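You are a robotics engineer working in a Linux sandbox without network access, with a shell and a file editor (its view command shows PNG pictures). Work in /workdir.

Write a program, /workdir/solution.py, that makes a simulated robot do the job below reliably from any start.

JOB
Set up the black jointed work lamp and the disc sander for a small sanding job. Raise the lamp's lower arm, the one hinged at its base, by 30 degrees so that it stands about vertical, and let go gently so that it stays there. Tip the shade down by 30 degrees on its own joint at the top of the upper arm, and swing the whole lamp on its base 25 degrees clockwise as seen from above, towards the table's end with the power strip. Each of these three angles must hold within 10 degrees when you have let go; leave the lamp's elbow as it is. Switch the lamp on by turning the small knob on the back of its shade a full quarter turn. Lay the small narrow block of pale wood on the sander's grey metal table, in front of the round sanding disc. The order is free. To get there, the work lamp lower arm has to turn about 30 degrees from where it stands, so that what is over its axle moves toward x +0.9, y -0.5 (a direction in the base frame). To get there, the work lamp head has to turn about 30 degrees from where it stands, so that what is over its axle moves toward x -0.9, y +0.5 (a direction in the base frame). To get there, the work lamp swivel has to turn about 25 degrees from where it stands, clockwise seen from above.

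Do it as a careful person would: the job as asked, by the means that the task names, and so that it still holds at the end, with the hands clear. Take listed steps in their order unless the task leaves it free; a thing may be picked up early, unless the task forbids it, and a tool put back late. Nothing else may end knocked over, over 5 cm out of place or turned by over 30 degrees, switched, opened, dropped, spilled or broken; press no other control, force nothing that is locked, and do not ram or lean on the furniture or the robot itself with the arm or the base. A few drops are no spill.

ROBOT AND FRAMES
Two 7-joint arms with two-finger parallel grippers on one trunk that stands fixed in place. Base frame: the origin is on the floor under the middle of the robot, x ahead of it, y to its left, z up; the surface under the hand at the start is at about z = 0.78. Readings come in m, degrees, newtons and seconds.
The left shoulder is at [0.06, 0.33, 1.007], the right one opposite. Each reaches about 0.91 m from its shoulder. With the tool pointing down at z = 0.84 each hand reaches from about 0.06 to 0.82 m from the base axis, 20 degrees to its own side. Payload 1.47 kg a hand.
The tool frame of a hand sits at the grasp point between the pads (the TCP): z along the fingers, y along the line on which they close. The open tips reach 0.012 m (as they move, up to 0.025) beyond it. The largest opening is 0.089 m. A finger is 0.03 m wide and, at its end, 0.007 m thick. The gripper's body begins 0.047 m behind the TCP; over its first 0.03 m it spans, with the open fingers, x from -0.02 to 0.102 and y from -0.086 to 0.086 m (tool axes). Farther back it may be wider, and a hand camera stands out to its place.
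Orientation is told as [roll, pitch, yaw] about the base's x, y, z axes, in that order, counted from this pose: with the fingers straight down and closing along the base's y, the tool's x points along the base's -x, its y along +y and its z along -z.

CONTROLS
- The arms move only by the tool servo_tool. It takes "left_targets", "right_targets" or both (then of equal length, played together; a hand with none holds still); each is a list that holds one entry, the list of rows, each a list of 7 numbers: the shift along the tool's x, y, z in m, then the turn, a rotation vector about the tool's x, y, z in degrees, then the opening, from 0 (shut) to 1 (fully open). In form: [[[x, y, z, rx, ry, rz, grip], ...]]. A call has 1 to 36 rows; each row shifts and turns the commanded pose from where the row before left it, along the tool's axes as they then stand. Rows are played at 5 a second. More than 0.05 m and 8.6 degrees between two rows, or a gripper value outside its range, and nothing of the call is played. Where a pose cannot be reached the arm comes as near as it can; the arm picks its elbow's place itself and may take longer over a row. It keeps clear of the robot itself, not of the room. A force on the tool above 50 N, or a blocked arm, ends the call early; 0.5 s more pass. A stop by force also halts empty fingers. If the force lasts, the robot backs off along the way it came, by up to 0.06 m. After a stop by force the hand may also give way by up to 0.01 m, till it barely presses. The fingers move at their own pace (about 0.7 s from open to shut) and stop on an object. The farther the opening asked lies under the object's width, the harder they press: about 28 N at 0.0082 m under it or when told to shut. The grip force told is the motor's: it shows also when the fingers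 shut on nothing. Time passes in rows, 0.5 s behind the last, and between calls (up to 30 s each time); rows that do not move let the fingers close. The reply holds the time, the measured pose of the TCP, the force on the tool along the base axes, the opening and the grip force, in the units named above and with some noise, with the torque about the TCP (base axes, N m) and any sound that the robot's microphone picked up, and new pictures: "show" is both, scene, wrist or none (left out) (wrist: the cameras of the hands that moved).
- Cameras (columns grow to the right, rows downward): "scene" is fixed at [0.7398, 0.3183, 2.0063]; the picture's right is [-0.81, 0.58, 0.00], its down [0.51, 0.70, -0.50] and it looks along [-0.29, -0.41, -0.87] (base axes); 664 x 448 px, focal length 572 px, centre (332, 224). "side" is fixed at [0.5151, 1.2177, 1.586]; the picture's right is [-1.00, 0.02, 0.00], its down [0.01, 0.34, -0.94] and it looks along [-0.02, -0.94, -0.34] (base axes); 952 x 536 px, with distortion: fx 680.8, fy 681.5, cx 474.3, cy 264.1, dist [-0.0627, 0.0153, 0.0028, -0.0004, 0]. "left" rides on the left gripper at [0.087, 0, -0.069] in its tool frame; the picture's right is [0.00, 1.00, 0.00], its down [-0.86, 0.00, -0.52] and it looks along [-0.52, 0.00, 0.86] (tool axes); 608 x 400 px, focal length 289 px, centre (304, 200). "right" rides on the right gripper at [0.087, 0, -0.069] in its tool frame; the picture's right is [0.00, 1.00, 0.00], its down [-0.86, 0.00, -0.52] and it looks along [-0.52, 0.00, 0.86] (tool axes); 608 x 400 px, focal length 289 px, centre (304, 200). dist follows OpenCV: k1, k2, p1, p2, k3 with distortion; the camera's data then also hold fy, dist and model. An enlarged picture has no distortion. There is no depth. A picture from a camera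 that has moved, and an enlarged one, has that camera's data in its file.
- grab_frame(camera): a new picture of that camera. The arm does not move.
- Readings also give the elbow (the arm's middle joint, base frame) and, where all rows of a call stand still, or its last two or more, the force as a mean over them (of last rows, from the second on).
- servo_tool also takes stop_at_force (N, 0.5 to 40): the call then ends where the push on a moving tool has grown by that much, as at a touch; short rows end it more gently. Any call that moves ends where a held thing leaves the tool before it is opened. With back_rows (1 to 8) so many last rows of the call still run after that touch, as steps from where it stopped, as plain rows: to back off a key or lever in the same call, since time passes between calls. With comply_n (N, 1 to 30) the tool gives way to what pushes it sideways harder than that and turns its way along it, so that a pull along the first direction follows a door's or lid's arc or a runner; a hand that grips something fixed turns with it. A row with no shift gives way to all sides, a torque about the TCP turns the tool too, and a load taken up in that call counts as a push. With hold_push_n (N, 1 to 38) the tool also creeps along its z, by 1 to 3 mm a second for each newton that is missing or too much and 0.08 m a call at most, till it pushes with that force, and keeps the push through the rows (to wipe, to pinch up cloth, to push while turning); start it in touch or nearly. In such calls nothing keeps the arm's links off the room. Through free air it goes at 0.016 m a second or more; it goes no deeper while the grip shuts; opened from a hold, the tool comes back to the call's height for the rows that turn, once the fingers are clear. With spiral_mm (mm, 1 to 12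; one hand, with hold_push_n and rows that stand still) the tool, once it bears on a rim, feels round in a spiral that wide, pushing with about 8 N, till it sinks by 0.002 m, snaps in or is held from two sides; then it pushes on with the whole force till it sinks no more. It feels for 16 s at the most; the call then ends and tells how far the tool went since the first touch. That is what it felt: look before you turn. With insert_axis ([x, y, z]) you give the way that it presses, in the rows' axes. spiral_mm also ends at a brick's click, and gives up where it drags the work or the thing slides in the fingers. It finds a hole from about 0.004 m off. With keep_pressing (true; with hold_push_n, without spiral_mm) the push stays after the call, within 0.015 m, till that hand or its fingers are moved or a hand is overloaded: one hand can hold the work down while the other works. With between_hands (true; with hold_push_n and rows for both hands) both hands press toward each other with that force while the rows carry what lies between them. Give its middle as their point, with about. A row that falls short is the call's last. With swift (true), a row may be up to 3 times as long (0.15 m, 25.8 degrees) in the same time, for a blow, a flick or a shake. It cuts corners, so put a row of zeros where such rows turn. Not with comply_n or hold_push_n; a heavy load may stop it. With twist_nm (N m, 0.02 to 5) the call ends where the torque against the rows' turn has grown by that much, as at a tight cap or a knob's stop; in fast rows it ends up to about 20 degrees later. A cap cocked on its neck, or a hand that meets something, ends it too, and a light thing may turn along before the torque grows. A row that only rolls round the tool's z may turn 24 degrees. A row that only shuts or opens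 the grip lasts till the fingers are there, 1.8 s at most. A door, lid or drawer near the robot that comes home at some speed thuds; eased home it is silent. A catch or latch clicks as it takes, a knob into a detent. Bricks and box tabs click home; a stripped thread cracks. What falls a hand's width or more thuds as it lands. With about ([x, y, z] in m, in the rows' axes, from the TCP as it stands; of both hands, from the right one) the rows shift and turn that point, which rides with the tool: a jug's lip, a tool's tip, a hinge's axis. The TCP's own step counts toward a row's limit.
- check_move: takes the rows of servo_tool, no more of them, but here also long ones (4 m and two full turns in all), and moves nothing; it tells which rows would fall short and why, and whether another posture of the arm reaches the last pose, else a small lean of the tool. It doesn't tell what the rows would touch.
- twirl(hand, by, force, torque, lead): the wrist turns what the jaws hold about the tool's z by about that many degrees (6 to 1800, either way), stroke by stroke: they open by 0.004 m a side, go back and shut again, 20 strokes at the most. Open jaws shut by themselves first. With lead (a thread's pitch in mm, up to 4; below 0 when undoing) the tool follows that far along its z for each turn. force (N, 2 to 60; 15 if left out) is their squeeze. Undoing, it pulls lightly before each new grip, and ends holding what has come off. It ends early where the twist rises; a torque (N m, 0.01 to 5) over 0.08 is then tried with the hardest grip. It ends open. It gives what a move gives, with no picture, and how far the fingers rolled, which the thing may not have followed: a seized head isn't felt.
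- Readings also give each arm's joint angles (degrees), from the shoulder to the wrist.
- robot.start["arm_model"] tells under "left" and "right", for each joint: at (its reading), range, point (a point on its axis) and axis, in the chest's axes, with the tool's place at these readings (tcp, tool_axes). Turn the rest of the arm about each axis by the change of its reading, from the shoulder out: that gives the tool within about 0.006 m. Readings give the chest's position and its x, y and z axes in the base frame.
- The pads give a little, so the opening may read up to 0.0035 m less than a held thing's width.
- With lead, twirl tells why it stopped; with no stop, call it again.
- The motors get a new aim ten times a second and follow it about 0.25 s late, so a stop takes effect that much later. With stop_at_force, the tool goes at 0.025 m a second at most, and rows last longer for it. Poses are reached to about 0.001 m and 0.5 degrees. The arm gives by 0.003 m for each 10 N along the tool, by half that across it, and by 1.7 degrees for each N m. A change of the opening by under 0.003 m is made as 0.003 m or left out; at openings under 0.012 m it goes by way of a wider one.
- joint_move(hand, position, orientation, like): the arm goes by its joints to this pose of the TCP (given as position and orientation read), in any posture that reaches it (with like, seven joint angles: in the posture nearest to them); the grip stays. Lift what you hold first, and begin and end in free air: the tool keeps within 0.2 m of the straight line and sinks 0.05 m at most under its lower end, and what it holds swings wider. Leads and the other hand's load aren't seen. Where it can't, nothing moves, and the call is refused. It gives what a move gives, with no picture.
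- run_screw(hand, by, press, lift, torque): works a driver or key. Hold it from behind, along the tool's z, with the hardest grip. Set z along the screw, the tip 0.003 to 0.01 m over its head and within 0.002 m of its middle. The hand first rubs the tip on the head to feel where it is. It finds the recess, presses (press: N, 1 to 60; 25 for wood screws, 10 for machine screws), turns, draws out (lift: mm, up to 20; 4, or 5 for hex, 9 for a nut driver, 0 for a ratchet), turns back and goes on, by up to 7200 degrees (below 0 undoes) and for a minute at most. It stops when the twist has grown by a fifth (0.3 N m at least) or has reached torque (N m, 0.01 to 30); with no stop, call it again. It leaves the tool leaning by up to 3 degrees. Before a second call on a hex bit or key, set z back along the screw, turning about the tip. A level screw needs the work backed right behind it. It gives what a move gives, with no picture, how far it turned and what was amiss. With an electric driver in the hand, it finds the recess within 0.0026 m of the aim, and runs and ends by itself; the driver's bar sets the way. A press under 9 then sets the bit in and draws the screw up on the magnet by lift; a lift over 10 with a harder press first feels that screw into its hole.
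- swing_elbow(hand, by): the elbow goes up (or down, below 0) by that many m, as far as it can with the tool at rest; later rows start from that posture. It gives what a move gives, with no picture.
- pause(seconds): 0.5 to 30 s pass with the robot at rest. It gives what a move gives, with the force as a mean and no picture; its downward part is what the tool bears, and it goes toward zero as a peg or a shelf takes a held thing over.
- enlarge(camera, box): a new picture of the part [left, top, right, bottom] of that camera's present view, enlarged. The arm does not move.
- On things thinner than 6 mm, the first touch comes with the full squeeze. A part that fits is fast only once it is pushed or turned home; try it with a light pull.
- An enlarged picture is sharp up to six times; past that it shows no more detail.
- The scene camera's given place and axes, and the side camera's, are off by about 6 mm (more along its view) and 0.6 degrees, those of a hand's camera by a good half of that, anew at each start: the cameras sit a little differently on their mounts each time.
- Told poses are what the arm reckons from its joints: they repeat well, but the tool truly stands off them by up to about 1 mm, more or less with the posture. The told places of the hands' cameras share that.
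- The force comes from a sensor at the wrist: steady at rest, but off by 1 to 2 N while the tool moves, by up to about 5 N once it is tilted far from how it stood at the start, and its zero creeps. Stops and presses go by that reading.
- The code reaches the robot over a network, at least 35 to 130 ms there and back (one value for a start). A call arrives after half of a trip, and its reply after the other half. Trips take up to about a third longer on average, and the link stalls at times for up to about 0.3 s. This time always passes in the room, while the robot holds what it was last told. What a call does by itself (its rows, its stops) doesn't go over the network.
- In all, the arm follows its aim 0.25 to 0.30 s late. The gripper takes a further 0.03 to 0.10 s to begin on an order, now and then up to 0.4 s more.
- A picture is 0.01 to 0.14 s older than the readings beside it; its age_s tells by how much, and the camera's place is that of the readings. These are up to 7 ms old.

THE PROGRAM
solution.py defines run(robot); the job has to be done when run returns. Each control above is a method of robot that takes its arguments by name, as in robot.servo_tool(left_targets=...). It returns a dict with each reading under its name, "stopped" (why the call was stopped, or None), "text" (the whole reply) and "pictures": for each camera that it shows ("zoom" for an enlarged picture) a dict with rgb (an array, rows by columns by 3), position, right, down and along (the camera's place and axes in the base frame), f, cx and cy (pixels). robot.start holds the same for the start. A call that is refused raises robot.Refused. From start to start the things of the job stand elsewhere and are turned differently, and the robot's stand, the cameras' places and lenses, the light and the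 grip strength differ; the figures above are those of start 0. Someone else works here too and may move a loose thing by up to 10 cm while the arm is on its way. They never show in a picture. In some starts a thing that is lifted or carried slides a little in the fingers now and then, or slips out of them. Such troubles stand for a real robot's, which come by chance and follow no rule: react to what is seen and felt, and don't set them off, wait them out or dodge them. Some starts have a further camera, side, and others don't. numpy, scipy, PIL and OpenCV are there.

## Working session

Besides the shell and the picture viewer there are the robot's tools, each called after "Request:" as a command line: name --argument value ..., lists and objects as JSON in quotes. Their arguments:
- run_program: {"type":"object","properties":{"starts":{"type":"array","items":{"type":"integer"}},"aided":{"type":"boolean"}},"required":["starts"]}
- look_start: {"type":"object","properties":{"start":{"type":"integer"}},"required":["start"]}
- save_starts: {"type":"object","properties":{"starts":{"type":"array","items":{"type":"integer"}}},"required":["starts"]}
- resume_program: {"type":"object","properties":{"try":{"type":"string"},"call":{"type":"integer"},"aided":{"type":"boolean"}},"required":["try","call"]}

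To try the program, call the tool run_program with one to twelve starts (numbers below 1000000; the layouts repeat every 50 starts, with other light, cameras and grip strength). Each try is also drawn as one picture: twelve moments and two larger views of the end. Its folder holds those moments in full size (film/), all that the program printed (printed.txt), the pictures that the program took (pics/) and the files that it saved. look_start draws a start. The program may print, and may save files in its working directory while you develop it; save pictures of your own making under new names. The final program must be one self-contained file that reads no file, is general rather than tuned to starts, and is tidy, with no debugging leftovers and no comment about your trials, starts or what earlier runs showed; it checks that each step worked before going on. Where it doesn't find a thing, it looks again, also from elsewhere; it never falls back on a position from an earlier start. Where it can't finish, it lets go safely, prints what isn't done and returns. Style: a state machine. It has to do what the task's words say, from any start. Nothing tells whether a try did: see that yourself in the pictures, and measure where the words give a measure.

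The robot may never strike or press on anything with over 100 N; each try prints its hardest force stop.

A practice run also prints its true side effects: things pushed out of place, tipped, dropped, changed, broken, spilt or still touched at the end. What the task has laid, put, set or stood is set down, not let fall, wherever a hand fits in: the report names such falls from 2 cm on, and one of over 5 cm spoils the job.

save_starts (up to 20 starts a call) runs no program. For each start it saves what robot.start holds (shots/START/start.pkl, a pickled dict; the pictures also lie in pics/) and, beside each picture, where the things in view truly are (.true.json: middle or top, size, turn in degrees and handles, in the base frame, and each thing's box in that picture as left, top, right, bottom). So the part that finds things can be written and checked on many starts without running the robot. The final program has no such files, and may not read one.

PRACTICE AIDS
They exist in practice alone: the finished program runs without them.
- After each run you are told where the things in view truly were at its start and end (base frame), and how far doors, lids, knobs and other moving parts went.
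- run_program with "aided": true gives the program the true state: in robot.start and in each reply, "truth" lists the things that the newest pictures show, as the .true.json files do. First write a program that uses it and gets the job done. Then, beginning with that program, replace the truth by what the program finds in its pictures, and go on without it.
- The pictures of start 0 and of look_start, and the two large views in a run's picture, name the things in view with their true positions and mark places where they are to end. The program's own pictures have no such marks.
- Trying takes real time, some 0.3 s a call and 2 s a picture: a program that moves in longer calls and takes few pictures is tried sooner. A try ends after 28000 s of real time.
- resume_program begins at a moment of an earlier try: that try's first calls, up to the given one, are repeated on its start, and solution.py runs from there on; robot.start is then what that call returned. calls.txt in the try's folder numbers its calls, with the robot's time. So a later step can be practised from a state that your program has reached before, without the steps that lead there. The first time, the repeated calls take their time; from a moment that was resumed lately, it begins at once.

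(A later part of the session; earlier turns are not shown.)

Request:
run_program --starts '[732,884,1203,2417,3526,4611,5738,6849,7905,8020,9133,10246]' --aided false

```text
start 732: the program ran to its end; ended at 167 s after 101 calls; force stops 0; side effects: none; picture: runs/033_start732/film.png
truly, at the start (base frame, m): work lamp lower arm middle [0.828, -0.126, 0.997], turned to 0.0 degrees (shut -35.0, open 10.0); work lamp head middle [0.521, 0.056, 1.24], turned to 0.0 degrees (shut -40.0, open 40.0); work lamp swivel middle [0.915, -0.19, 0.824], turned to 22.0 degrees (shut -46.0, open 40.0); work lamp switch middle [0.52, 0.122, 1.29], turned to 0.0 degrees (shut 0.0, open 90.0); wood scrap middle [0.431, -0.361, 0.793], turned 46.0 degrees; disc sander table middle [0.484, 0.148, 0.859], turned to 0.0 degrees (shut 0.0, open 22.0); disc sander disc middle [0.553, 0.16, 0.913], turned to 0.0 degrees (shut 0.0, open 360.0)
truly, at the end (base frame, m): work lamp lower arm middle [0.915, -0.174, 1.028], turned to -28.7 degrees (shut -35.0, open 10.0); work lamp head middle [0.812, -0.022, 1.353], turned to 30.0 degrees (shut -40.0, open 40.0); work lamp swivel middle [0.915, -0.19, 0.824], turned to -3.9 degrees (shut -46.0, open 40.0); work lamp switch middle [0.84, 0.039, 1.402], turned to 89.7 degrees (shut 0.0, open 90.0); wood scrap middle [0.486, 0.149, 0.885], turned -176.0 degrees; disc sander table middle [0.484, 0.148, 0.859], turned to 0.0 degrees (shut 0.0, open 22.0)
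truly, parts that move: work lamp lower arm turns from -35 (shut) to 10 (open) degrees: 0 at the start, -28.7 to 0.1 on the way, -28.7 at the end; work lamp head turns from -40 (shut) to 40 (open) degrees: 0 at the start, 0 to 30 on the way, 30 at the end; work lamp swivel turns from -46 (shut) to 40 (open) degrees: 22 at the start, -3.9 to 22.1 on the way, -3.9 at the end; work lamp switch turns from 0 (shut) to 90 (open) degrees: 0 at the start, 0 to 89.7 on the way, 89.7 at the end; disc sander table turns from 0 (shut) to 22 (open) degrees: 0 at the start, 0 to 0 on the way, 0 at the end; disc sander disc turns from 0 (shut) to 360 (open) degrees: 0 at the start, 0 to 0 on the way, 0 at the end; work lamp upper arm turns from -40 (shut) to 15 (open) degrees: 0 at the start, 0 to 0.4 on the way, 0.4 at the end; disc sander switch turns from 0 (shut) to 36 (open) degrees: -0 at the start, -0 to -0 on the way, -0 at the end
The job is done.

start 884: the program ran to its end; ended at 181 s after 107 calls; force stops 0; side effects: none; picture: runs/033_start884/film.png
truly, at the start (base frame, m): work lamp lower arm middle [0.778, -0.026, 0.997], turned to 0.0 degrees (shut -35.0, open 10.0); work lamp head middle [0.471, 0.156, 1.24], turned to 0.0 degrees (shut -40.0, open 40.0); work lamp swivel middle [0.865, -0.09, 0.824], turned to 22.0 degrees (shut -46.0, open 40.0); work lamp switch middle [0.47, 0.222, 1.29], turned to 0.0 degrees (shut 0.0, open 90.0); wood scrap middle [0.723, -0.363, 0.793], turned -74.0 degrees; disc sander table middle [0.434, 0.248, 0.859], turned to 0.0 degrees (shut 0.0, open 22.0); disc sander disc middle [0.503, 0.26, 0.913], turned to 0.0 degrees (shut 0.0, open 360.0); work lamp upper arm middle [0.616, 0.067,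 1.224], turned to 0.0 degrees (shut -40.0, open 15.0)
truly, at the end (base frame, m): work lamp lower arm middle [0.865, -0.074, 1.028], turned to -28.8 degrees (shut -35.0, open 10.0); work lamp head middle [0.759, 0.079, 1.359], turned to 27.3 degrees (shut -40.0, open 40.0); work lamp swivel middle [0.865, -0.09, 0.824], turned to -3.3 degrees (shut -46.0, open 40.0); work lamp switch middle [0.788, 0.138, 1.409], turned to 89.7 degrees (shut 0.0, open 90.0); wood scrap middle [0.434, 0.252, 0.885], turned 6.0 degrees; disc sander table middle [0.434, 0.248, 0.859], turned to 0.0 degrees (shut 0.0, open 22.0)
truly, parts that move: work lamp lower arm turns from -35 (shut) to 10 (open) degrees: 0 at the start, -28.8 to 0 on the way, -28.8 at the end; work lamp head turns from -40 (shut) to 40 (open) degrees: 0 at the start, -0.1 to 27.3 on the way, 27.3 at the end; work lamp swivel turns from -46 (shut) to 40 (open) degrees: 22 at the start, -3.3 to 22 on the way, -3.3 at the end; work lamp switch turns from 0 (shut) to 90 (open) degrees: 0 at the start, 0 to 89.7 on the way, 89.7 at the end; disc sander table turns from 0 (shut) to 22 (open) degrees: 0 at the start, 0 to 0 on the way, 0 at the end; disc sander disc turns from 0 (shut) to 360 (open) degrees: 0 at the start, 0 to 0 on the way, 0 at the end; work lamp upper arm turns from -40 (shut) to 15 (open) degrees: 0 at the start, 0 to 0.3 on the way, 0.3 at the end; power strip switch turns from 0 (shut) to 36 (open) degrees: 36 at the start, 36 to 36 on the way, 36 at the end
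The job is done.

start 1203: the program ran to its end; ended at 169 s after 102 calls; force stops 0; side effects: none; picture: runs/033_start1203/film.png
truly, at the start (base frame, m): work lamp lower arm middle [0.778, -0.126, 0.997], turned to 0.0 degrees (shut -35.0, open 10.0); work lamp head middle [0.471, 0.056, 1.24], turned to 0.0 degrees (shut -40.0, open 40.0); work lamp swivel middle [0.865, -0.19, 0.824], turned to 22.0 degrees (shut -46.0, open 40.0); work lamp switch middle [0.47, 0.122, 1.29], turned to 0.0 degrees (shut 0.0, open 90.0); wood scrap middle [0.498, -0.416, 0.793], turned -140.0 degrees; disc sander table middle [0.434, 0.148, 0.859], turned to 0.0 degrees (shut 0.0, open 22.0); disc sander disc middle [0.503, 0.16, 0.913], turned to 0.0 degrees (shut 0.0, open 360.0); work lamp upper arm middle [0.616, -0.033, 1.224], turned to 0.0 degrees (shut -40.0, open 15.0); power strip switch middle [0.415, 0.528, 0.838], turned to 36.0 degrees (shut 0.0, open 36.0)
truly, at the end (base frame, m): work lamp lower arm middle [0.864, -0.172, 1.028], turned to -28.0 degrees (shut -35.0, open 10.0); work lamp head middle [0.761, -0.014, 1.352], turned to 29.4 degrees (shut -40.0, open 40.0); work lamp swivel middle [0.865, -0.19, 0.824], turned to -4.9 degrees (shut -46.0, open 40.0); work lamp switch middle [0.791, 0.046, 1.401], turned to 89.7 degrees (shut 0.0, open 90.0); wood scrap middle [0.437, 0.149, 0.885], turned 5.0 degrees; disc sander table middle [0.434, 0.148, 0.859], turned to 0.0 degrees (shut 0.0, open 22.0)
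truly, parts that move: work lamp lower arm turns from -35 (shut) to 10 (open) degrees: 0 at the start, -28 to 0 on the way, -28 at the end; work lamp head turns from -40 (shut) to 40 (open) degrees: 0 at the start, 0 to 29.4 on the way, 29.4 at the end; work lamp swivel turns from -46 (shut) to 40 (open) degrees: 22 at the start, -5 to 22 on the way, -4.9 at the end; work lamp switch turns from 0 (shut) to 90 (open) degrees: 0 at the start, 0 to 89.7 on the way, 89.7 at the end; disc sander table turns from 0 (shut) to 22 (open) degrees: 0 at the start, 0 to 0 on the way, 0 at the end; disc sander disc turns from 0 (shut) to 360 (open) degrees: 0 at the start, 0 to 0 on the way, 0 at the end; work lamp upper arm turns from -40 (shut) to 15 (open) degrees: 0 at the start, 0 to 0.3 on the way, 0.3 at the end; power strip switch turns from 0 (shut) to 36 (open) degrees: 36 at the start, 36 to 36 on the way, 36 at the end
The job is done.

start 2417: the program ran to its end; ended at 162 s after 103 calls; force stops 0; side effects: none; picture: runs/033_start2417/film.png
truly, at the start (base frame, m): work lamp lower arm middle [0.778, -0.126, 0.997], turned to 0.0 degrees (shut -35.0, open 10.0); work lamp head middle [0.471, 0.056, 1.24], turned to 0.0 degrees (shut -40.0, open 40.0); work lamp swivel middle [0.865, -0.19, 0.824], turned to 22.0 degrees (shut -46.0, open 40.0); work lamp switch middle [0.47, 0.122, 1.29], turned to 0.0 degrees (shut 0.0, open 90.0); wood scrap middle [0.5, -0.409, 0.793], turned 91.0 degrees; disc sander table middle [0.434, 0.148, 0.859], turned to 0.0 degrees (shut 0.0, open 22.0); disc sander disc middle [0.503, 0.16, 0.913], turned to 0.0 degrees (shut 0.0, open 360.0); work lamp upper arm middle [0.616, -0.033, 1.224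], turned to 0.0 degrees (shut -40.0, open 15.0); belt cleaning block middle [0.4, -0.33, 0.8], turned -180.0 degrees; power strip switch middle [0.415, 0.528, 0.838], turned to 36.0 degrees (shut 0.0, open 36.0)
truly, at the end (base frame, m): work lamp lower arm middle [0.866, -0.175, 1.028], turned to -29.2 degrees (shut -35.0, open 10.0); work lamp head middle [0.766, -0.024, 1.356], turned to 29.5 degrees (shut -40.0, open 40.0); work lamp swivel middle [0.865, -0.19, 0.824], turned to -4.7 degrees (shut -46.0, open 40.0); work lamp switch middle [0.796, 0.036, 1.405], turned to 89.6 degrees (shut 0.0, open 90.0); wood scrap middle [0.429, 0.149, 0.885], turned -176.0 degrees; disc sander table middle [0.434, 0.148, 0.859], turned to 0.0 degrees (shut 0.0, open 22.0); power strip switch middle [0.415, 0.528, 0.838], turned to 36.0 degrees (shut 0.0, open 36.0); belt cleaning block middle [0.4, -0.33, 0.8], turned -180.0 degrees
truly, parts that move: work lamp lower arm turns from -35 (shut) to 10 (open) degrees: 0 at the start, -29.2 to 0.1 on the way, -29.2 at the end; work lamp head turns from -40 (shut) to 40 (open) degrees: 0 at the start, 0 to 29.5 on the way, 29.5 at the end; work lamp swivel turns from -46 (shut) to 40 (open) degrees: 22 at the start, -4.7 to 22.1 on the way, -4.7 at the end; work lamp switch turns from 0 (shut) to 90 (open) degrees: 0 at the start, 0 to 89.6 on the way, 89.6 at the end; disc sander table turns from 0 (shut) to 22 (open) degrees: 0 at the start, 0 to 0 on the way, 0 at the end; disc sander disc turns from 0 (shut) to 360 (open) degrees: 0 at the start, 0 to 0 on the way, 0 at the end; work lamp upper arm turns from -40 (shut) to 15 (open) degrees: 0 at the start, 0 to 0.3 on the way, 0.3 at the end; power strip switch turns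 from 0 (shut) to 36 (open) degrees: 36 at the start, 36 to 36 on the way, 36 at the end
The job is done.

start 3526: the program ran to its end; ended at 164 s after 100 calls; force stops 0; side effects: none; picture: runs/033_start3526/film.png
truly, at the start (base frame, m): work lamp lower arm middle [0.778, -0.076, 0.997], turned to 0.0 degrees (shut -35.0, open 10.0); work lamp head middle [0.471, 0.106, 1.24], turned to 0.0 degrees (shut -40.0, open 40.0); work lamp swivel middle [0.865, -0.14, 0.824], turned to 22.0 degrees (shut -46.0, open 40.0); work lamp switch middle [0.47, 0.172, 1.29], turned to 0.0 degrees (shut 0.0, open 90.0); wood scrap middle [0.603, -0.486, 0.793], turned -50.0 degrees; disc sander table middle [0.434, 0.198, 0.859], turned to 0.0 degrees (shut 0.0, open 22.0); disc sander disc middle [0.503, 0.21, 0.913], turned to 0.0 degrees (shut 0.0, open 360.0); work lamp upper arm middle [0.616, 0.017, 1.224], turned to 0.0 degrees (shut -40.0, open 15.0)
truly, at the end (base frame, m): work lamp lower arm middle [0.863, -0.12, 1.028], turned to -27.6 degrees (shut -35.0, open 10.0); work lamp head middle [0.756, 0.038, 1.351], turned to 29.1 degrees (shut -40.0, open 40.0); work lamp swivel middle [0.865, -0.14, 0.824], turned to -3.9 degrees (shut -46.0, open 40.0); work lamp switch middle [0.784, 0.099, 1.399], turned to 89.7 degrees (shut 0.0, open 90.0); wood scrap middle [0.435, 0.198, 0.885], turned 4.0 degrees; disc sander table middle [0.434, 0.198, 0.859], turned to 0.0 degrees (shut 0.0, open 22.0); power strip switch middle [0.415, 0.578, 0.838], turned to 36.0 degrees (shut 0.0, open 36.0)
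truly, parts that move: work lamp lower arm turns from -35 (shut) to 10 (open) degrees: 0 at the start, -27.6 to 0 on the way, -27.6 at the end; work lamp head turns from -40 (shut) to 40 (open) degrees: 0 at the start, 0 to 29.1 on the way, 29.1 at the end; work lamp swivel turns from -46 (shut) to 40 (open) degrees: 22 at the start, -3.9 to 22 on the way, -3.9 at the end; work lamp switch turns from 0 (shut) to 90 (open) degrees: 0 at the start, 0 to 89.7 on the way, 89.7 at the end; disc sander table turns from 0 (shut) to 22 (open) degrees: 0 at the start, 0 to 0 on the way, 0 at the end; disc sander disc turns from 0 (shut) to 360 (open) degrees: 0 at the start, 0 to 0 on the way, 0 at the end; work lamp upper arm turns from -40 (shut) to 15 (open) degrees: 0 at the start, 0 to 0.3 on the way, 0.3 at the end; disc sander switch turns from 0 (shut) to 36 (open) degrees: -0 at the start, -0 to -0 on the way, -0 at the end
The job is done.

start 4611: the program ran to its end; ended at 161 s after 101 calls; force stops 0; side effects: none; picture: runs/033_start4611/film.png
truly, at the start (base frame, m): work lamp lower arm middle [0.778, -0.126, 0.997], turned to 0.0 degrees (shut -35.0, open 10.0); work lamp head middle [0.471, 0.056, 1.24], turned to 0.0 degrees (shut -40.0, open 40.0); work lamp swivel middle [0.865, -0.19, 0.824], turned to 22.0 degrees (shut -46.0, open 40.0); work lamp switch middle [0.47, 0.122, 1.29], turned to 0.0 degrees (shut 0.0, open 90.0); wood scrap middle [0.49, -0.573, 0.793], turned -55.0 degrees; disc sander table middle [0.434, 0.148, 0.859], turned to 0.0 degrees (shut 0.0, open 22.0); disc sander disc middle [0.503, 0.16, 0.913], turned to 0.0 degrees (shut 0.0, open 360.0); work lamp upper arm middle [0.616, -0.033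, 1.224], turned to 0.0 degrees (shut -40.0, open 15.0); belt cleaning block middle [0.4, -0.294, 0.8], turned -180.0 degrees; power strip switch middle [0.415, 0.528, 0.838], turned to 36.0 degrees (shut 0.0, open 36.0)
truly, at the end (base frame, m): work lamp lower arm middle [0.864, -0.172, 1.028], turned to -28.0 degrees (shut -35.0, open 10.0); work lamp head middle [0.761, -0.016, 1.35], turned to 30.7 degrees (shut -40.0, open 40.0); work lamp swivel middle [0.865, -0.19, 0.824], turned to -4.5 degrees (shut -46.0, open 40.0); work lamp switch middle [0.789, 0.046, 1.397], turned to 89.4 degrees (shut 0.0, open 90.0); wood scrap middle [0.435, 0.146, 0.885], turned 5.0 degrees; disc sander table middle [0.434, 0.148, 0.859], turned to 0.0 degrees (shut 0.0, open 22.0); power strip switch middle [0.415, 0.528, 0.838], turned to 36.0 degrees (shut 0.0, open 36.0); belt cleaning block middle [0.4, -0.294, 0.8], turned -180.0 degrees
truly, parts that move: work lamp lower arm turns from -35 (shut) to 10 (open) degrees: 0 at the start, -28 to 0 on the way, -28 at the end; work lamp head turns from -40 (shut) to 40 (open) degrees: 0 at the start, 0 to 30.7 on the way, 30.7 at the end; work lamp swivel turns from -46 (shut) to 40 (open) degrees: 22 at the start, -4.5 to 22 on the way, -4.5 at the end; work lamp switch turns from 0 (shut) to 90 (open) degrees: 0 at the start, 0 to 89.4 on the way, 89.4 at the end; disc sander table turns from 0 (shut) to 22 (open) degrees: 0 at the start, 0 to 0 on the way, 0 at the end; disc sander disc turns from 0 (shut) to 360 (open) degrees: 0 at the start, 0 to 0 on the way, 0 at the end; work lamp upper arm turns from -40 (shut) to 15 (open) degrees: 0 at the start, 0 to 0.3 on the way, 0.3 at the end; power strip switch turns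 from 0 (shut) to 36 (open) degrees: 36 at the start, 36 to 36 on the way, 36 at the end
The job is done.

start 5738: the program ran to its end; ended at 171 s after 103 calls; force stops 0; side effects: none; picture: runs/033_start5738/film.png
truly, at the start (base frame, m): work lamp lower arm middle [0.778, -0.126, 0.997], turned to 0.0 degrees (shut -35.0, open 10.0); work lamp head middle [0.471, 0.056, 1.24], turned to 0.0 degrees (shut -40.0, open 40.0); work lamp swivel middle [0.865, -0.19, 0.824], turned to 22.0 degrees (shut -46.0, open 40.0); work lamp switch middle [0.47, 0.122, 1.29], turned to 0.0 degrees (shut 0.0, open 90.0); wood scrap middle [0.594, -0.536, 0.793], turned 2.0 degrees; disc sander table middle [0.434, 0.148, 0.859], turned to 0.0 degrees (shut 0.0, open 22.0); disc sander disc middle [0.503, 0.16, 0.913], turned to 0.0 degrees (shut 0.0, open 360.0); work lamp upper arm middle [0.616, -0.033, 1.224], turned to 0.0 degrees (shut -40.0, open 15.0); power strip switch middle [0.415, 0.528, 0.838], turned to 36.0 degrees (shut 0.0, open 36.0)
truly, at the end (base frame, m): work lamp lower arm middle [0.866, -0.175, 1.028], turned to -29.2 degrees (shut -35.0, open 10.0); work lamp head middle [0.764, -0.024, 1.358], turned to 28.5 degrees (shut -40.0, open 40.0); work lamp swivel middle [0.865, -0.19, 0.824], turned to -4.0 degrees (shut -46.0, open 40.0); work lamp switch middle [0.793, 0.035, 1.407], turned to 89.6 degrees (shut 0.0, open 90.0); wood scrap middle [0.438, 0.149, 0.885], turned -175.0 degrees; disc sander table middle [0.434, 0.148, 0.859], turned to 0.0 degrees (shut 0.0, open 22.0); power strip switch middle [0.415, 0.528, 0.838], turned to 36.0 degrees (shut 0.0, open 36.0)
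truly, parts that move: work lamp lower arm turns from -35 (shut) to 10 (open) degrees: 0 at the start, -29.2 to 0 on the way, -29.2 at the end; work lamp head turns from -40 (shut) to 40 (open) degrees: 0 at the start, 0 to 28.5 on the way, 28.5 at the end; work lamp swivel turns from -46 (shut) to 40 (open) degrees: 22 at the start, -4 to 22 on the way, -4 at the end; work lamp switch turns from 0 (shut) to 90 (open) degrees: 0 at the start, 0 to 89.6 on the way, 89.6 at the end; disc sander table turns from 0 (shut) to 22 (open) degrees: 0 at the start, 0 to 0 on the way, 0 at the end; disc sander disc turns from 0 (shut) to 360 (open) degrees: 0 at the start, 0 to 0 on the way, 0 at the end; work lamp upper arm turns from -40 (shut) to 15 (open) degrees: 0 at the start, 0 to 0.3 on the way, 0.3 at the end; power strip switch turns from 0 (shut) to 36 (open) degrees: 36 at the start, 36 to 36 on the way, 36 at the end
The job is done.

start 6849: the program ran to its end; ended at 162 s after 100 calls; force stops 0; side effects: none; picture: runs/033_start6849/film.png
truly, at the start (base frame, m): work lamp lower arm middle [0.828, -0.076, 0.997], turned to 0.0 degrees (shut -35.0, open 10.0); work lamp head middle [0.521, 0.106, 1.24], turned to 0.0 degrees (shut -40.0, open 40.0); work lamp swivel middle [0.915, -0.14, 0.824], turned to 22.0 degrees (shut -46.0, open 40.0); work lamp switch middle [0.52, 0.172, 1.29], turned to 0.0 degrees (shut 0.0, open 90.0); wood scrap middle [0.447, -0.247, 0.793], turned -130.0 degrees; disc sander table middle [0.484, 0.198, 0.859], turned to 0.0 degrees (shut 0.0, open 22.0); disc sander disc middle [0.553, 0.21, 0.913], turned to 0.0 degrees (shut 0.0, open 360.0)
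truly, at the end (base frame, m): work lamp lower arm middle [0.915, -0.123, 1.028], turned to -28.6 degrees (shut -35.0, open 10.0); work lamp head middle [0.811, 0.029, 1.354], turned to 29.3 degrees (shut -40.0, open 40.0); work lamp swivel middle [0.915, -0.14, 0.824], turned to -3.8 degrees (shut -46.0, open 40.0); work lamp switch middle [0.839, 0.09, 1.403], turned to 89.7 degrees (shut 0.0, open 90.0); wood scrap middle [0.484, 0.194, 0.885], turned 6.0 degrees; disc sander table middle [0.484, 0.198, 0.859], turned to 0.0 degrees (shut 0.0, open 22.0); power strip switch middle [0.465, 0.578, 0.838], turned to 36.0 degrees (shut 0.0, open 36.0)
truly, parts that move: work lamp lower arm turns from -35 (shut) to 10 (open) degrees: 0 at the start, -28.6 to 0 on the way, -28.6 at the end; work lamp head turns from -40 (shut) to 40 (open) degrees: 0 at the start, 0 to 29.3 on the way, 29.3 at the end; work lamp swivel turns from -46 (shut) to 40 (open) degrees: 22 at the start, -3.9 to 22 on the way, -3.8 at the end; work lamp switch turns from 0 (shut) to 90 (open) degrees: 0 at the start, 0 to 89.7 on the way, 89.7 at the end; disc sander table turns from 0 (shut) to 22 (open) degrees: 0 at the start, 0 to 0 on the way, 0 at the end; disc sander disc turns from 0 (shut) to 360 (open) degrees: 0 at the start, 0 to 0 on the way, 0 at the end; work lamp upper arm turns from -40 (shut) to 15 (open) degrees: 0 at the start, 0 to 0.3 on the way, 0.3 at the end; disc sander switch turns from 0 (shut) to 36 (open) degrees: -0 at the start, -0 to -0 on the way, -0 at the end
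The job is done.

start 7905: the program ran to its end; ended at 224 s after 142 calls; force stops 0; side effects: none; picture: runs/033_start7905/film.png
truly, at the start (base frame, m): work lamp lower arm middle [0.778, -0.026, 0.997], turned to 0.0 degrees (shut -35.0, open 10.0); work lamp head middle [0.471, 0.156, 1.24], turned to 0.0 degrees (shut -40.0, open 40.0); work lamp swivel middle [0.865, -0.09, 0.824], turned to 22.0 degrees (shut -46.0, open 40.0); work lamp switch middle [0.47, 0.222, 1.29], turned to 0.0 degrees (shut 0.0, open 90.0); wood scrap middle [0.534, -0.434, 0.793], turned -97.0 degrees; disc sander table middle [0.434, 0.248, 0.859], turned to 0.0 degrees (shut 0.0, open 22.0); disc sander disc middle [0.503, 0.26, 0.913], turned to 0.0 degrees (shut 0.0, open 360.0); work lamp upper arm middle [0.616, 0.067, 1.224], turned to 0.0 degrees (shut -40.0, open 15.0); belt cleaning block middle [0.4, -0.248, 0.8], turned -180.0 degrees
truly, at the end (base frame, m): work lamp lower arm middle [0.865, -0.074, 1.028], turned to -28.6 degrees (shut -35.0, open 10.0); work lamp head middle [0.76, 0.079, 1.356], turned to 28.6 degrees (shut -40.0, open 40.0); work lamp swivel middle [0.865, -0.09, 0.824], turned to -3.6 degrees (shut -46.0, open 40.0); work lamp switch middle [0.789, 0.139, 1.405], turned to 89.7 degrees (shut 0.0, open 90.0); wood scrap middle [0.441, 0.248, 0.886], turned 0.0 degrees; disc sander table middle [0.434, 0.248, 0.859], turned to 0.0 degrees (shut 0.0, open 22.0); power strip switch middle [0.415, 0.628, 0.838], turned to 36.0 degrees (shut 0.0, open 36.0); belt cleaning block middle [0.4, -0.248, 0.8], turned -180.0 degrees
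truly, parts that move: work lamp lower arm turns from -35 (shut) to 10 (open) degrees: 0 at the start, -28.6 to 0 on the way, -28.6 at the end; work lamp head turns from -40 (shut) to 40 (open) degrees: 0 at the start, 0 to 28.6 on the way, 28.6 at the end; work lamp swivel turns from -46 (shut) to 40 (open) degrees: 22 at the start, -3.8 to 22 on the way, -3.6 at the end; work lamp switch turns from 0 (shut) to 90 (open) degrees: 0 at the start, 0 to 89.7 on the way, 89.7 at the end; disc sander table turns from 0 (shut) to 22 (open) degrees: 0 at the start, 0 to 0 on the way, 0 at the end; disc sander disc turns from 0 (shut) to 360 (open) degrees: 0 at the start, 0 to 0 on the way, 0 at the end; work lamp upper arm turns from -40 (shut) to 15 (open) degrees: 0 at the start, 0 to 0.3 on the way, 0.3 at the end; disc sander switch turns from 0 (shut) to 36 (open) degrees: -0 at the start, -0 to -0 on the way, -0 at the end
pick_block: stopped in row 6 (right hand): the held thing left the tool; the commanded pose is now the measured one
place_block: stopped in row 15 (right hand): the held thing left the tool; the commanded pose is now the measured one
The job is done.

start 8020: the program ran to its end; ended at 167 s after 101 calls; force stops 0; side effects: none; picture: runs/033_start8020/film.png
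truly, at the start (base frame, m): work lamp lower arm middle [0.828, -0.126, 0.997], turned to 0.0 degrees (shut -35.0, open 10.0); work lamp head middle [0.521, 0.056, 1.24], turned to 0.0 degrees (shut -40.0, open 40.0); work lamp swivel middle [0.915, -0.19, 0.824], turned to 22.0 degrees (shut -46.0, open 40.0); work lamp switch middle [0.52, 0.122, 1.29], turned to 0.0 degrees (shut 0.0, open 90.0); wood scrap middle [0.549, -0.258, 0.793], turned 178.0 degrees; disc sander table middle [0.484, 0.148, 0.859], turned to 0.0 degrees (shut 0.0, open 22.0); disc sander disc middle [0.553, 0.16, 0.913], turned to 0.0 degrees (shut 0.0, open 360.0)
truly, at the end (base frame, m): work lamp lower arm middle [0.915, -0.174, 1.028], turned to -28.6 degrees (shut -35.0, open 10.0); work lamp head middle [0.812, -0.021, 1.353], turned to 30.0 degrees (shut -40.0, open 40.0); work lamp swivel middle [0.915, -0.19, 0.824], turned to -4.1 degrees (shut -46.0, open 40.0); work lamp switch middle [0.84, 0.04, 1.402], turned to 89.8 degrees (shut 0.0, open 90.0); wood scrap middle [0.487, 0.151, 0.885], turned -175.0 degrees; disc sander table middle [0.484, 0.148, 0.859], turned to 0.0 degrees (shut 0.0, open 22.0)
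truly, parts that move: work lamp lower arm turns from -35 (shut) to 10 (open) degrees: 0 at the start, -28.6 to 0 on the way, -28.6 at the end; work lamp head turns from -40 (shut) to 40 (open) degrees: 0 at the start, 0 to 30 on the way, 30 at the end; work lamp swivel turns from -46 (shut) to 40 (open) degrees: 22 at the start, -4.1 to 22 on the way, -4.1 at the end; work lamp switch turns from 0 (shut) to 90 (open) degrees: 0 at the start, 0 to 89.8 on the way, 89.8 at the end; disc sander table turns from 0 (shut) to 22 (open) degrees: 0 at the start, 0 to 0 on the way, 0 at the end; disc sander disc turns from 0 (shut) to 360 (open) degrees: 0 at the start, 0 to 0 on the way, 0 at the end; work lamp upper arm turns from -40 (shut) to 15 (open) degrees: 0 at the start, 0 to 0.3 on the way, 0.3 at the end; disc sander switch turns from 0 (shut) to 36 (open) degrees: -0 at the start, -0 to -0 on the way, -0 at the end
The job is done.

start 9133: the program ran to its end; ended at 186 s after 113 calls; force stops 0; side effects: none; picture: runs/033_start9133/film.png
truly, at the start (base frame, m): work lamp lower arm middle [0.778, -0.176, 0.997], turned to 0.0 degrees (shut -35.0, open 10.0); work lamp head middle [0.471, 0.006, 1.24], turned to 0.0 degrees (shut -40.0, open 40.0); work lamp swivel middle [0.865, -0.24, 0.824], turned to 22.0 degrees (shut -46.0, open 40.0); work lamp switch middle [0.47, 0.072, 1.29], turned to 0.0 degrees (shut 0.0, open 90.0); wood scrap middle [0.413, -0.454, 0.793], turned 154.0 degrees; disc sander table middle [0.434, 0.098, 0.859], turned to 0.0 degrees (shut 0.0, open 22.0); work lamp upper arm middle [0.616, -0.083, 1.224], turned to 0.0 degrees (shut -40.0, open 15.0); disc sander disc middle [0.503, 0.11,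 0.913], turned to 0.0 degrees (shut 0.0, open 360.0); power strip switch middle [0.415, 0.478, 0.838], turned to 36.0 degrees (shut 0.0, open 36.0); disc sander plug middle [0.512, 0.471, 0.848], turned -180.0 degrees; copper fitting middle [0.53, 0.375, 0.802], turned -170.0 degrees
truly, at the end (base frame, m): work lamp lower arm middle [0.864, -0.222, 1.028], turned to -28.0 degrees (shut -35.0, open 10.0); work lamp head middle [0.76, -0.065, 1.351], turned to 29.8 degrees (shut -40.0, open 40.0); work lamp swivel middle [0.865, -0.24, 0.824], turned to -4.4 degrees (shut -46.0, open 40.0); work lamp switch middle [0.788, -0.004, 1.4], turned to 89.7 degrees (shut 0.0, open 90.0); wood scrap middle [0.438, 0.097, 0.885], turned 4.0 degrees; disc sander table middle [0.434, 0.098, 0.859], turned to 0.0 degrees (shut 0.0, open 22.0); power strip switch middle [0.415, 0.478, 0.838], turned to 36.0 degrees (shut 0.0, open 36.0)
truly, parts that move: work lamp lower arm turns from -35 (shut) to 10 (open) degrees: 0 at the start, -28 to 0 on the way, -28 at the end; work lamp head turns from -40 (shut) to 40 (open) degrees: 0 at the start, 0 to 29.8 on the way, 29.8 at the end; work lamp swivel turns from -46 (shut) to 40 (open) degrees: 22 at the start, -4.6 to 22 on the way, -4.4 at the end; work lamp switch turns from 0 (shut) to 90 (open) degrees: 0 at the start, 0 to 89.7 on the way, 89.7 at the end; disc sander table turns from 0 (shut) to 22 (open) degrees: 0 at the start, 0 to 0 on the way, 0 at the end; work lamp upper arm turns from -40 (shut) to 15 (open) degrees: 0 at the start, 0 to 0.3 on the way, 0.3 at the end; disc sander disc turns from 0 (shut) to 360 (open) degrees: 0 at the start, 0 to 0 on the way, 0 at the end; power strip switch turns from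 0 (shut) to 36 (open) degrees: 36 at the start, 36 to 36 on the way, 36 at the end
survey: the sander's table is not to be seen
The job is done.

start 10246: the program ran to its end; ended at 161 s after 103 calls; force stops 0; side effects: none; picture: runs/033_start10246/film.png
truly, at the start (base frame, m): work lamp lower arm middle [0.778, -0.126, 0.997], turned to 0.0 degrees (shut -35.0, open 10.0); work lamp head middle [0.471, 0.056, 1.24], turned to 0.0 degrees (shut -40.0, open 40.0); work lamp swivel middle [0.865, -0.19, 0.824], turned to 22.0 degrees (shut -46.0, open 40.0); work lamp switch middle [0.47, 0.122, 1.29], turned to 0.0 degrees (shut 0.0, open 90.0); wood scrap middle [0.374, -0.259, 0.793], turned 66.0 degrees; disc sander table middle [0.434, 0.148, 0.859], turned to 0.0 degrees (shut 0.0, open 22.0); disc sander disc middle [0.503, 0.16, 0.913], turned to 0.0 degrees (shut 0.0, open 360.0); work lamp upper arm middle [0.616, -0.033, 1.224], turned to 0.0 degrees (shut -40.0, open 15.0); power strip switch middle [0.415, 0.528, 0.838], turned to 36.0 degrees (shut 0.0, open 36.0)
truly, at the end (base frame, m): work lamp lower arm middle [0.866, -0.174, 1.028], turned to -28.9 degrees (shut -35.0, open 10.0); work lamp head middle [0.764, -0.023, 1.355], turned to 29.6 degrees (shut -40.0, open 40.0); work lamp swivel middle [0.865, -0.19, 0.824], turned to -4.2 degrees (shut -46.0, open 40.0); work lamp switch middle [0.792, 0.038, 1.404], turned to 89.8 degrees (shut 0.0, open 90.0); wood scrap middle [0.434, 0.151, 0.885], turned -176.0 degrees; disc sander table middle [0.434, 0.148, 0.859], turned to 0.0 degrees (shut 0.0, open 22.0); power strip switch middle [0.415, 0.528, 0.838], turned to 36.0 degrees (shut 0.0,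 open 36.0)
truly, parts that move: work lamp lower arm turns from -35 (shut) to 10 (open) degrees: 0 at the start, -28.9 to 0 on the way, -28.9 at the end; work lamp head turns from -40 (shut) to 40 (open) degrees: 0 at the start, 0 to 29.6 on the way, 29.6 at the end; work lamp swivel turns from -46 (shut) to 40 (open) degrees: 22 at the start, -4.2 to 22 on the way, -4.2 at the end; work lamp switch turns from 0 (shut) to 90 (open) degrees: 0 at the start, 0 to 89.8 on the way, 89.8 at the end; disc sander table turns from 0 (shut) to 22 (open) degrees: 0 at the start, 0 to 0 on the way, 0 at the end; disc sander disc turns from 0 (shut) to 360 (open) degrees: 0 at the start, 0 to 0 on the way, 0 at the end; work lamp upper arm turns from -40 (shut) to 15 (open) degrees: 0 at the start, 0 to 0.3 on the way, 0.3 at the end; power strip switch turns from 0 (shut) to 36 (open) degrees: 36 at the start, 36 to 36 on the way, 36 at the end
The job is done.
```

View /workdir/runs/033_start7905/film.png

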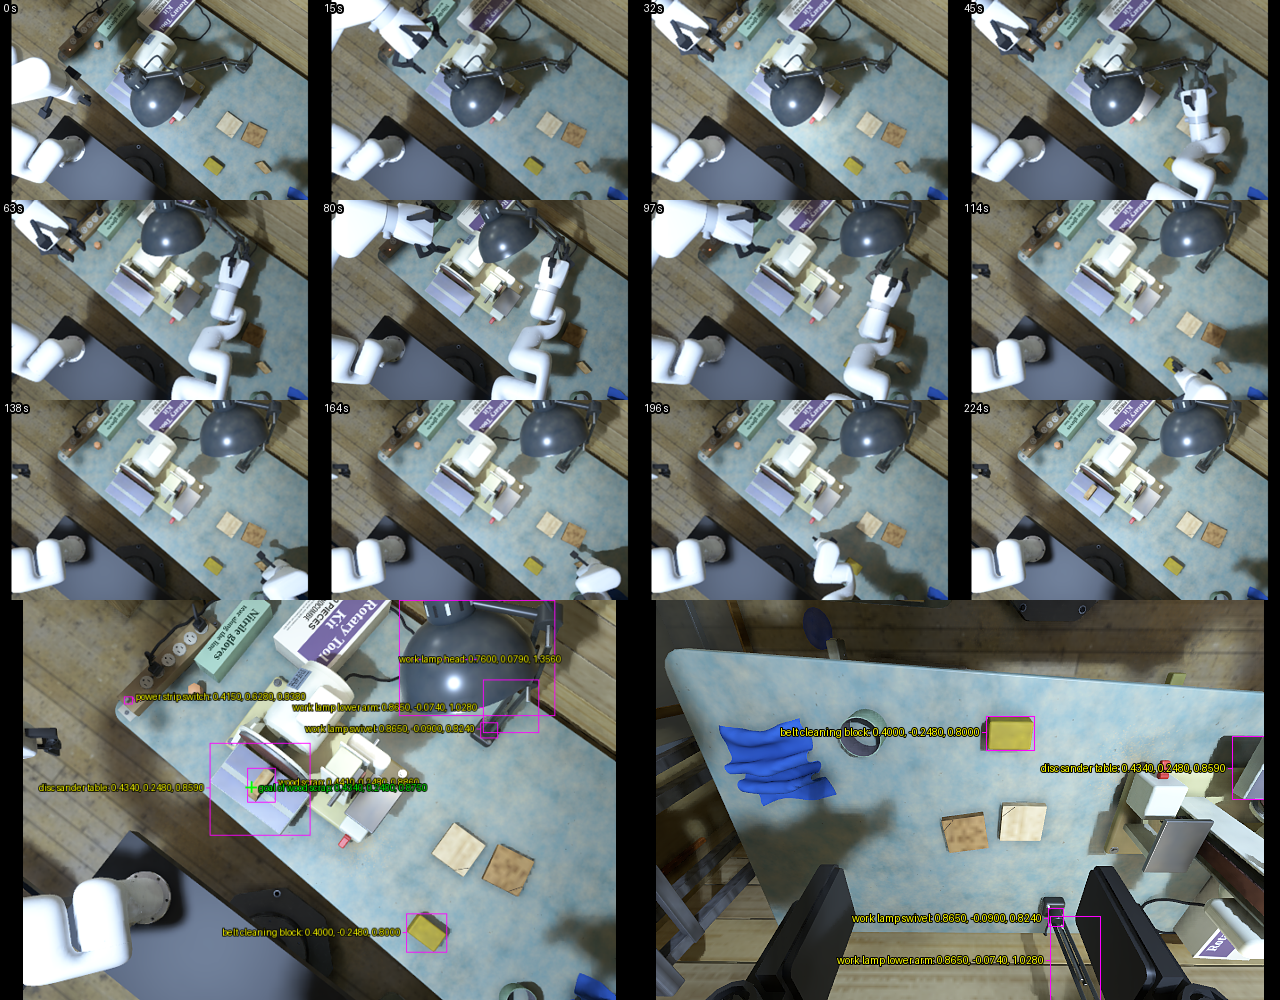

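```bash
cd /workdir && cmp solution.py dev/solution_b10.py && echo unchanged; grep -nE "open\(|truth|pickle|imwrite|np\.load|np\.save|import os|dbg" solution.py || echo "no file access, truth or debug code"
```

```text
unchanged
no file access, truth or debug code
```

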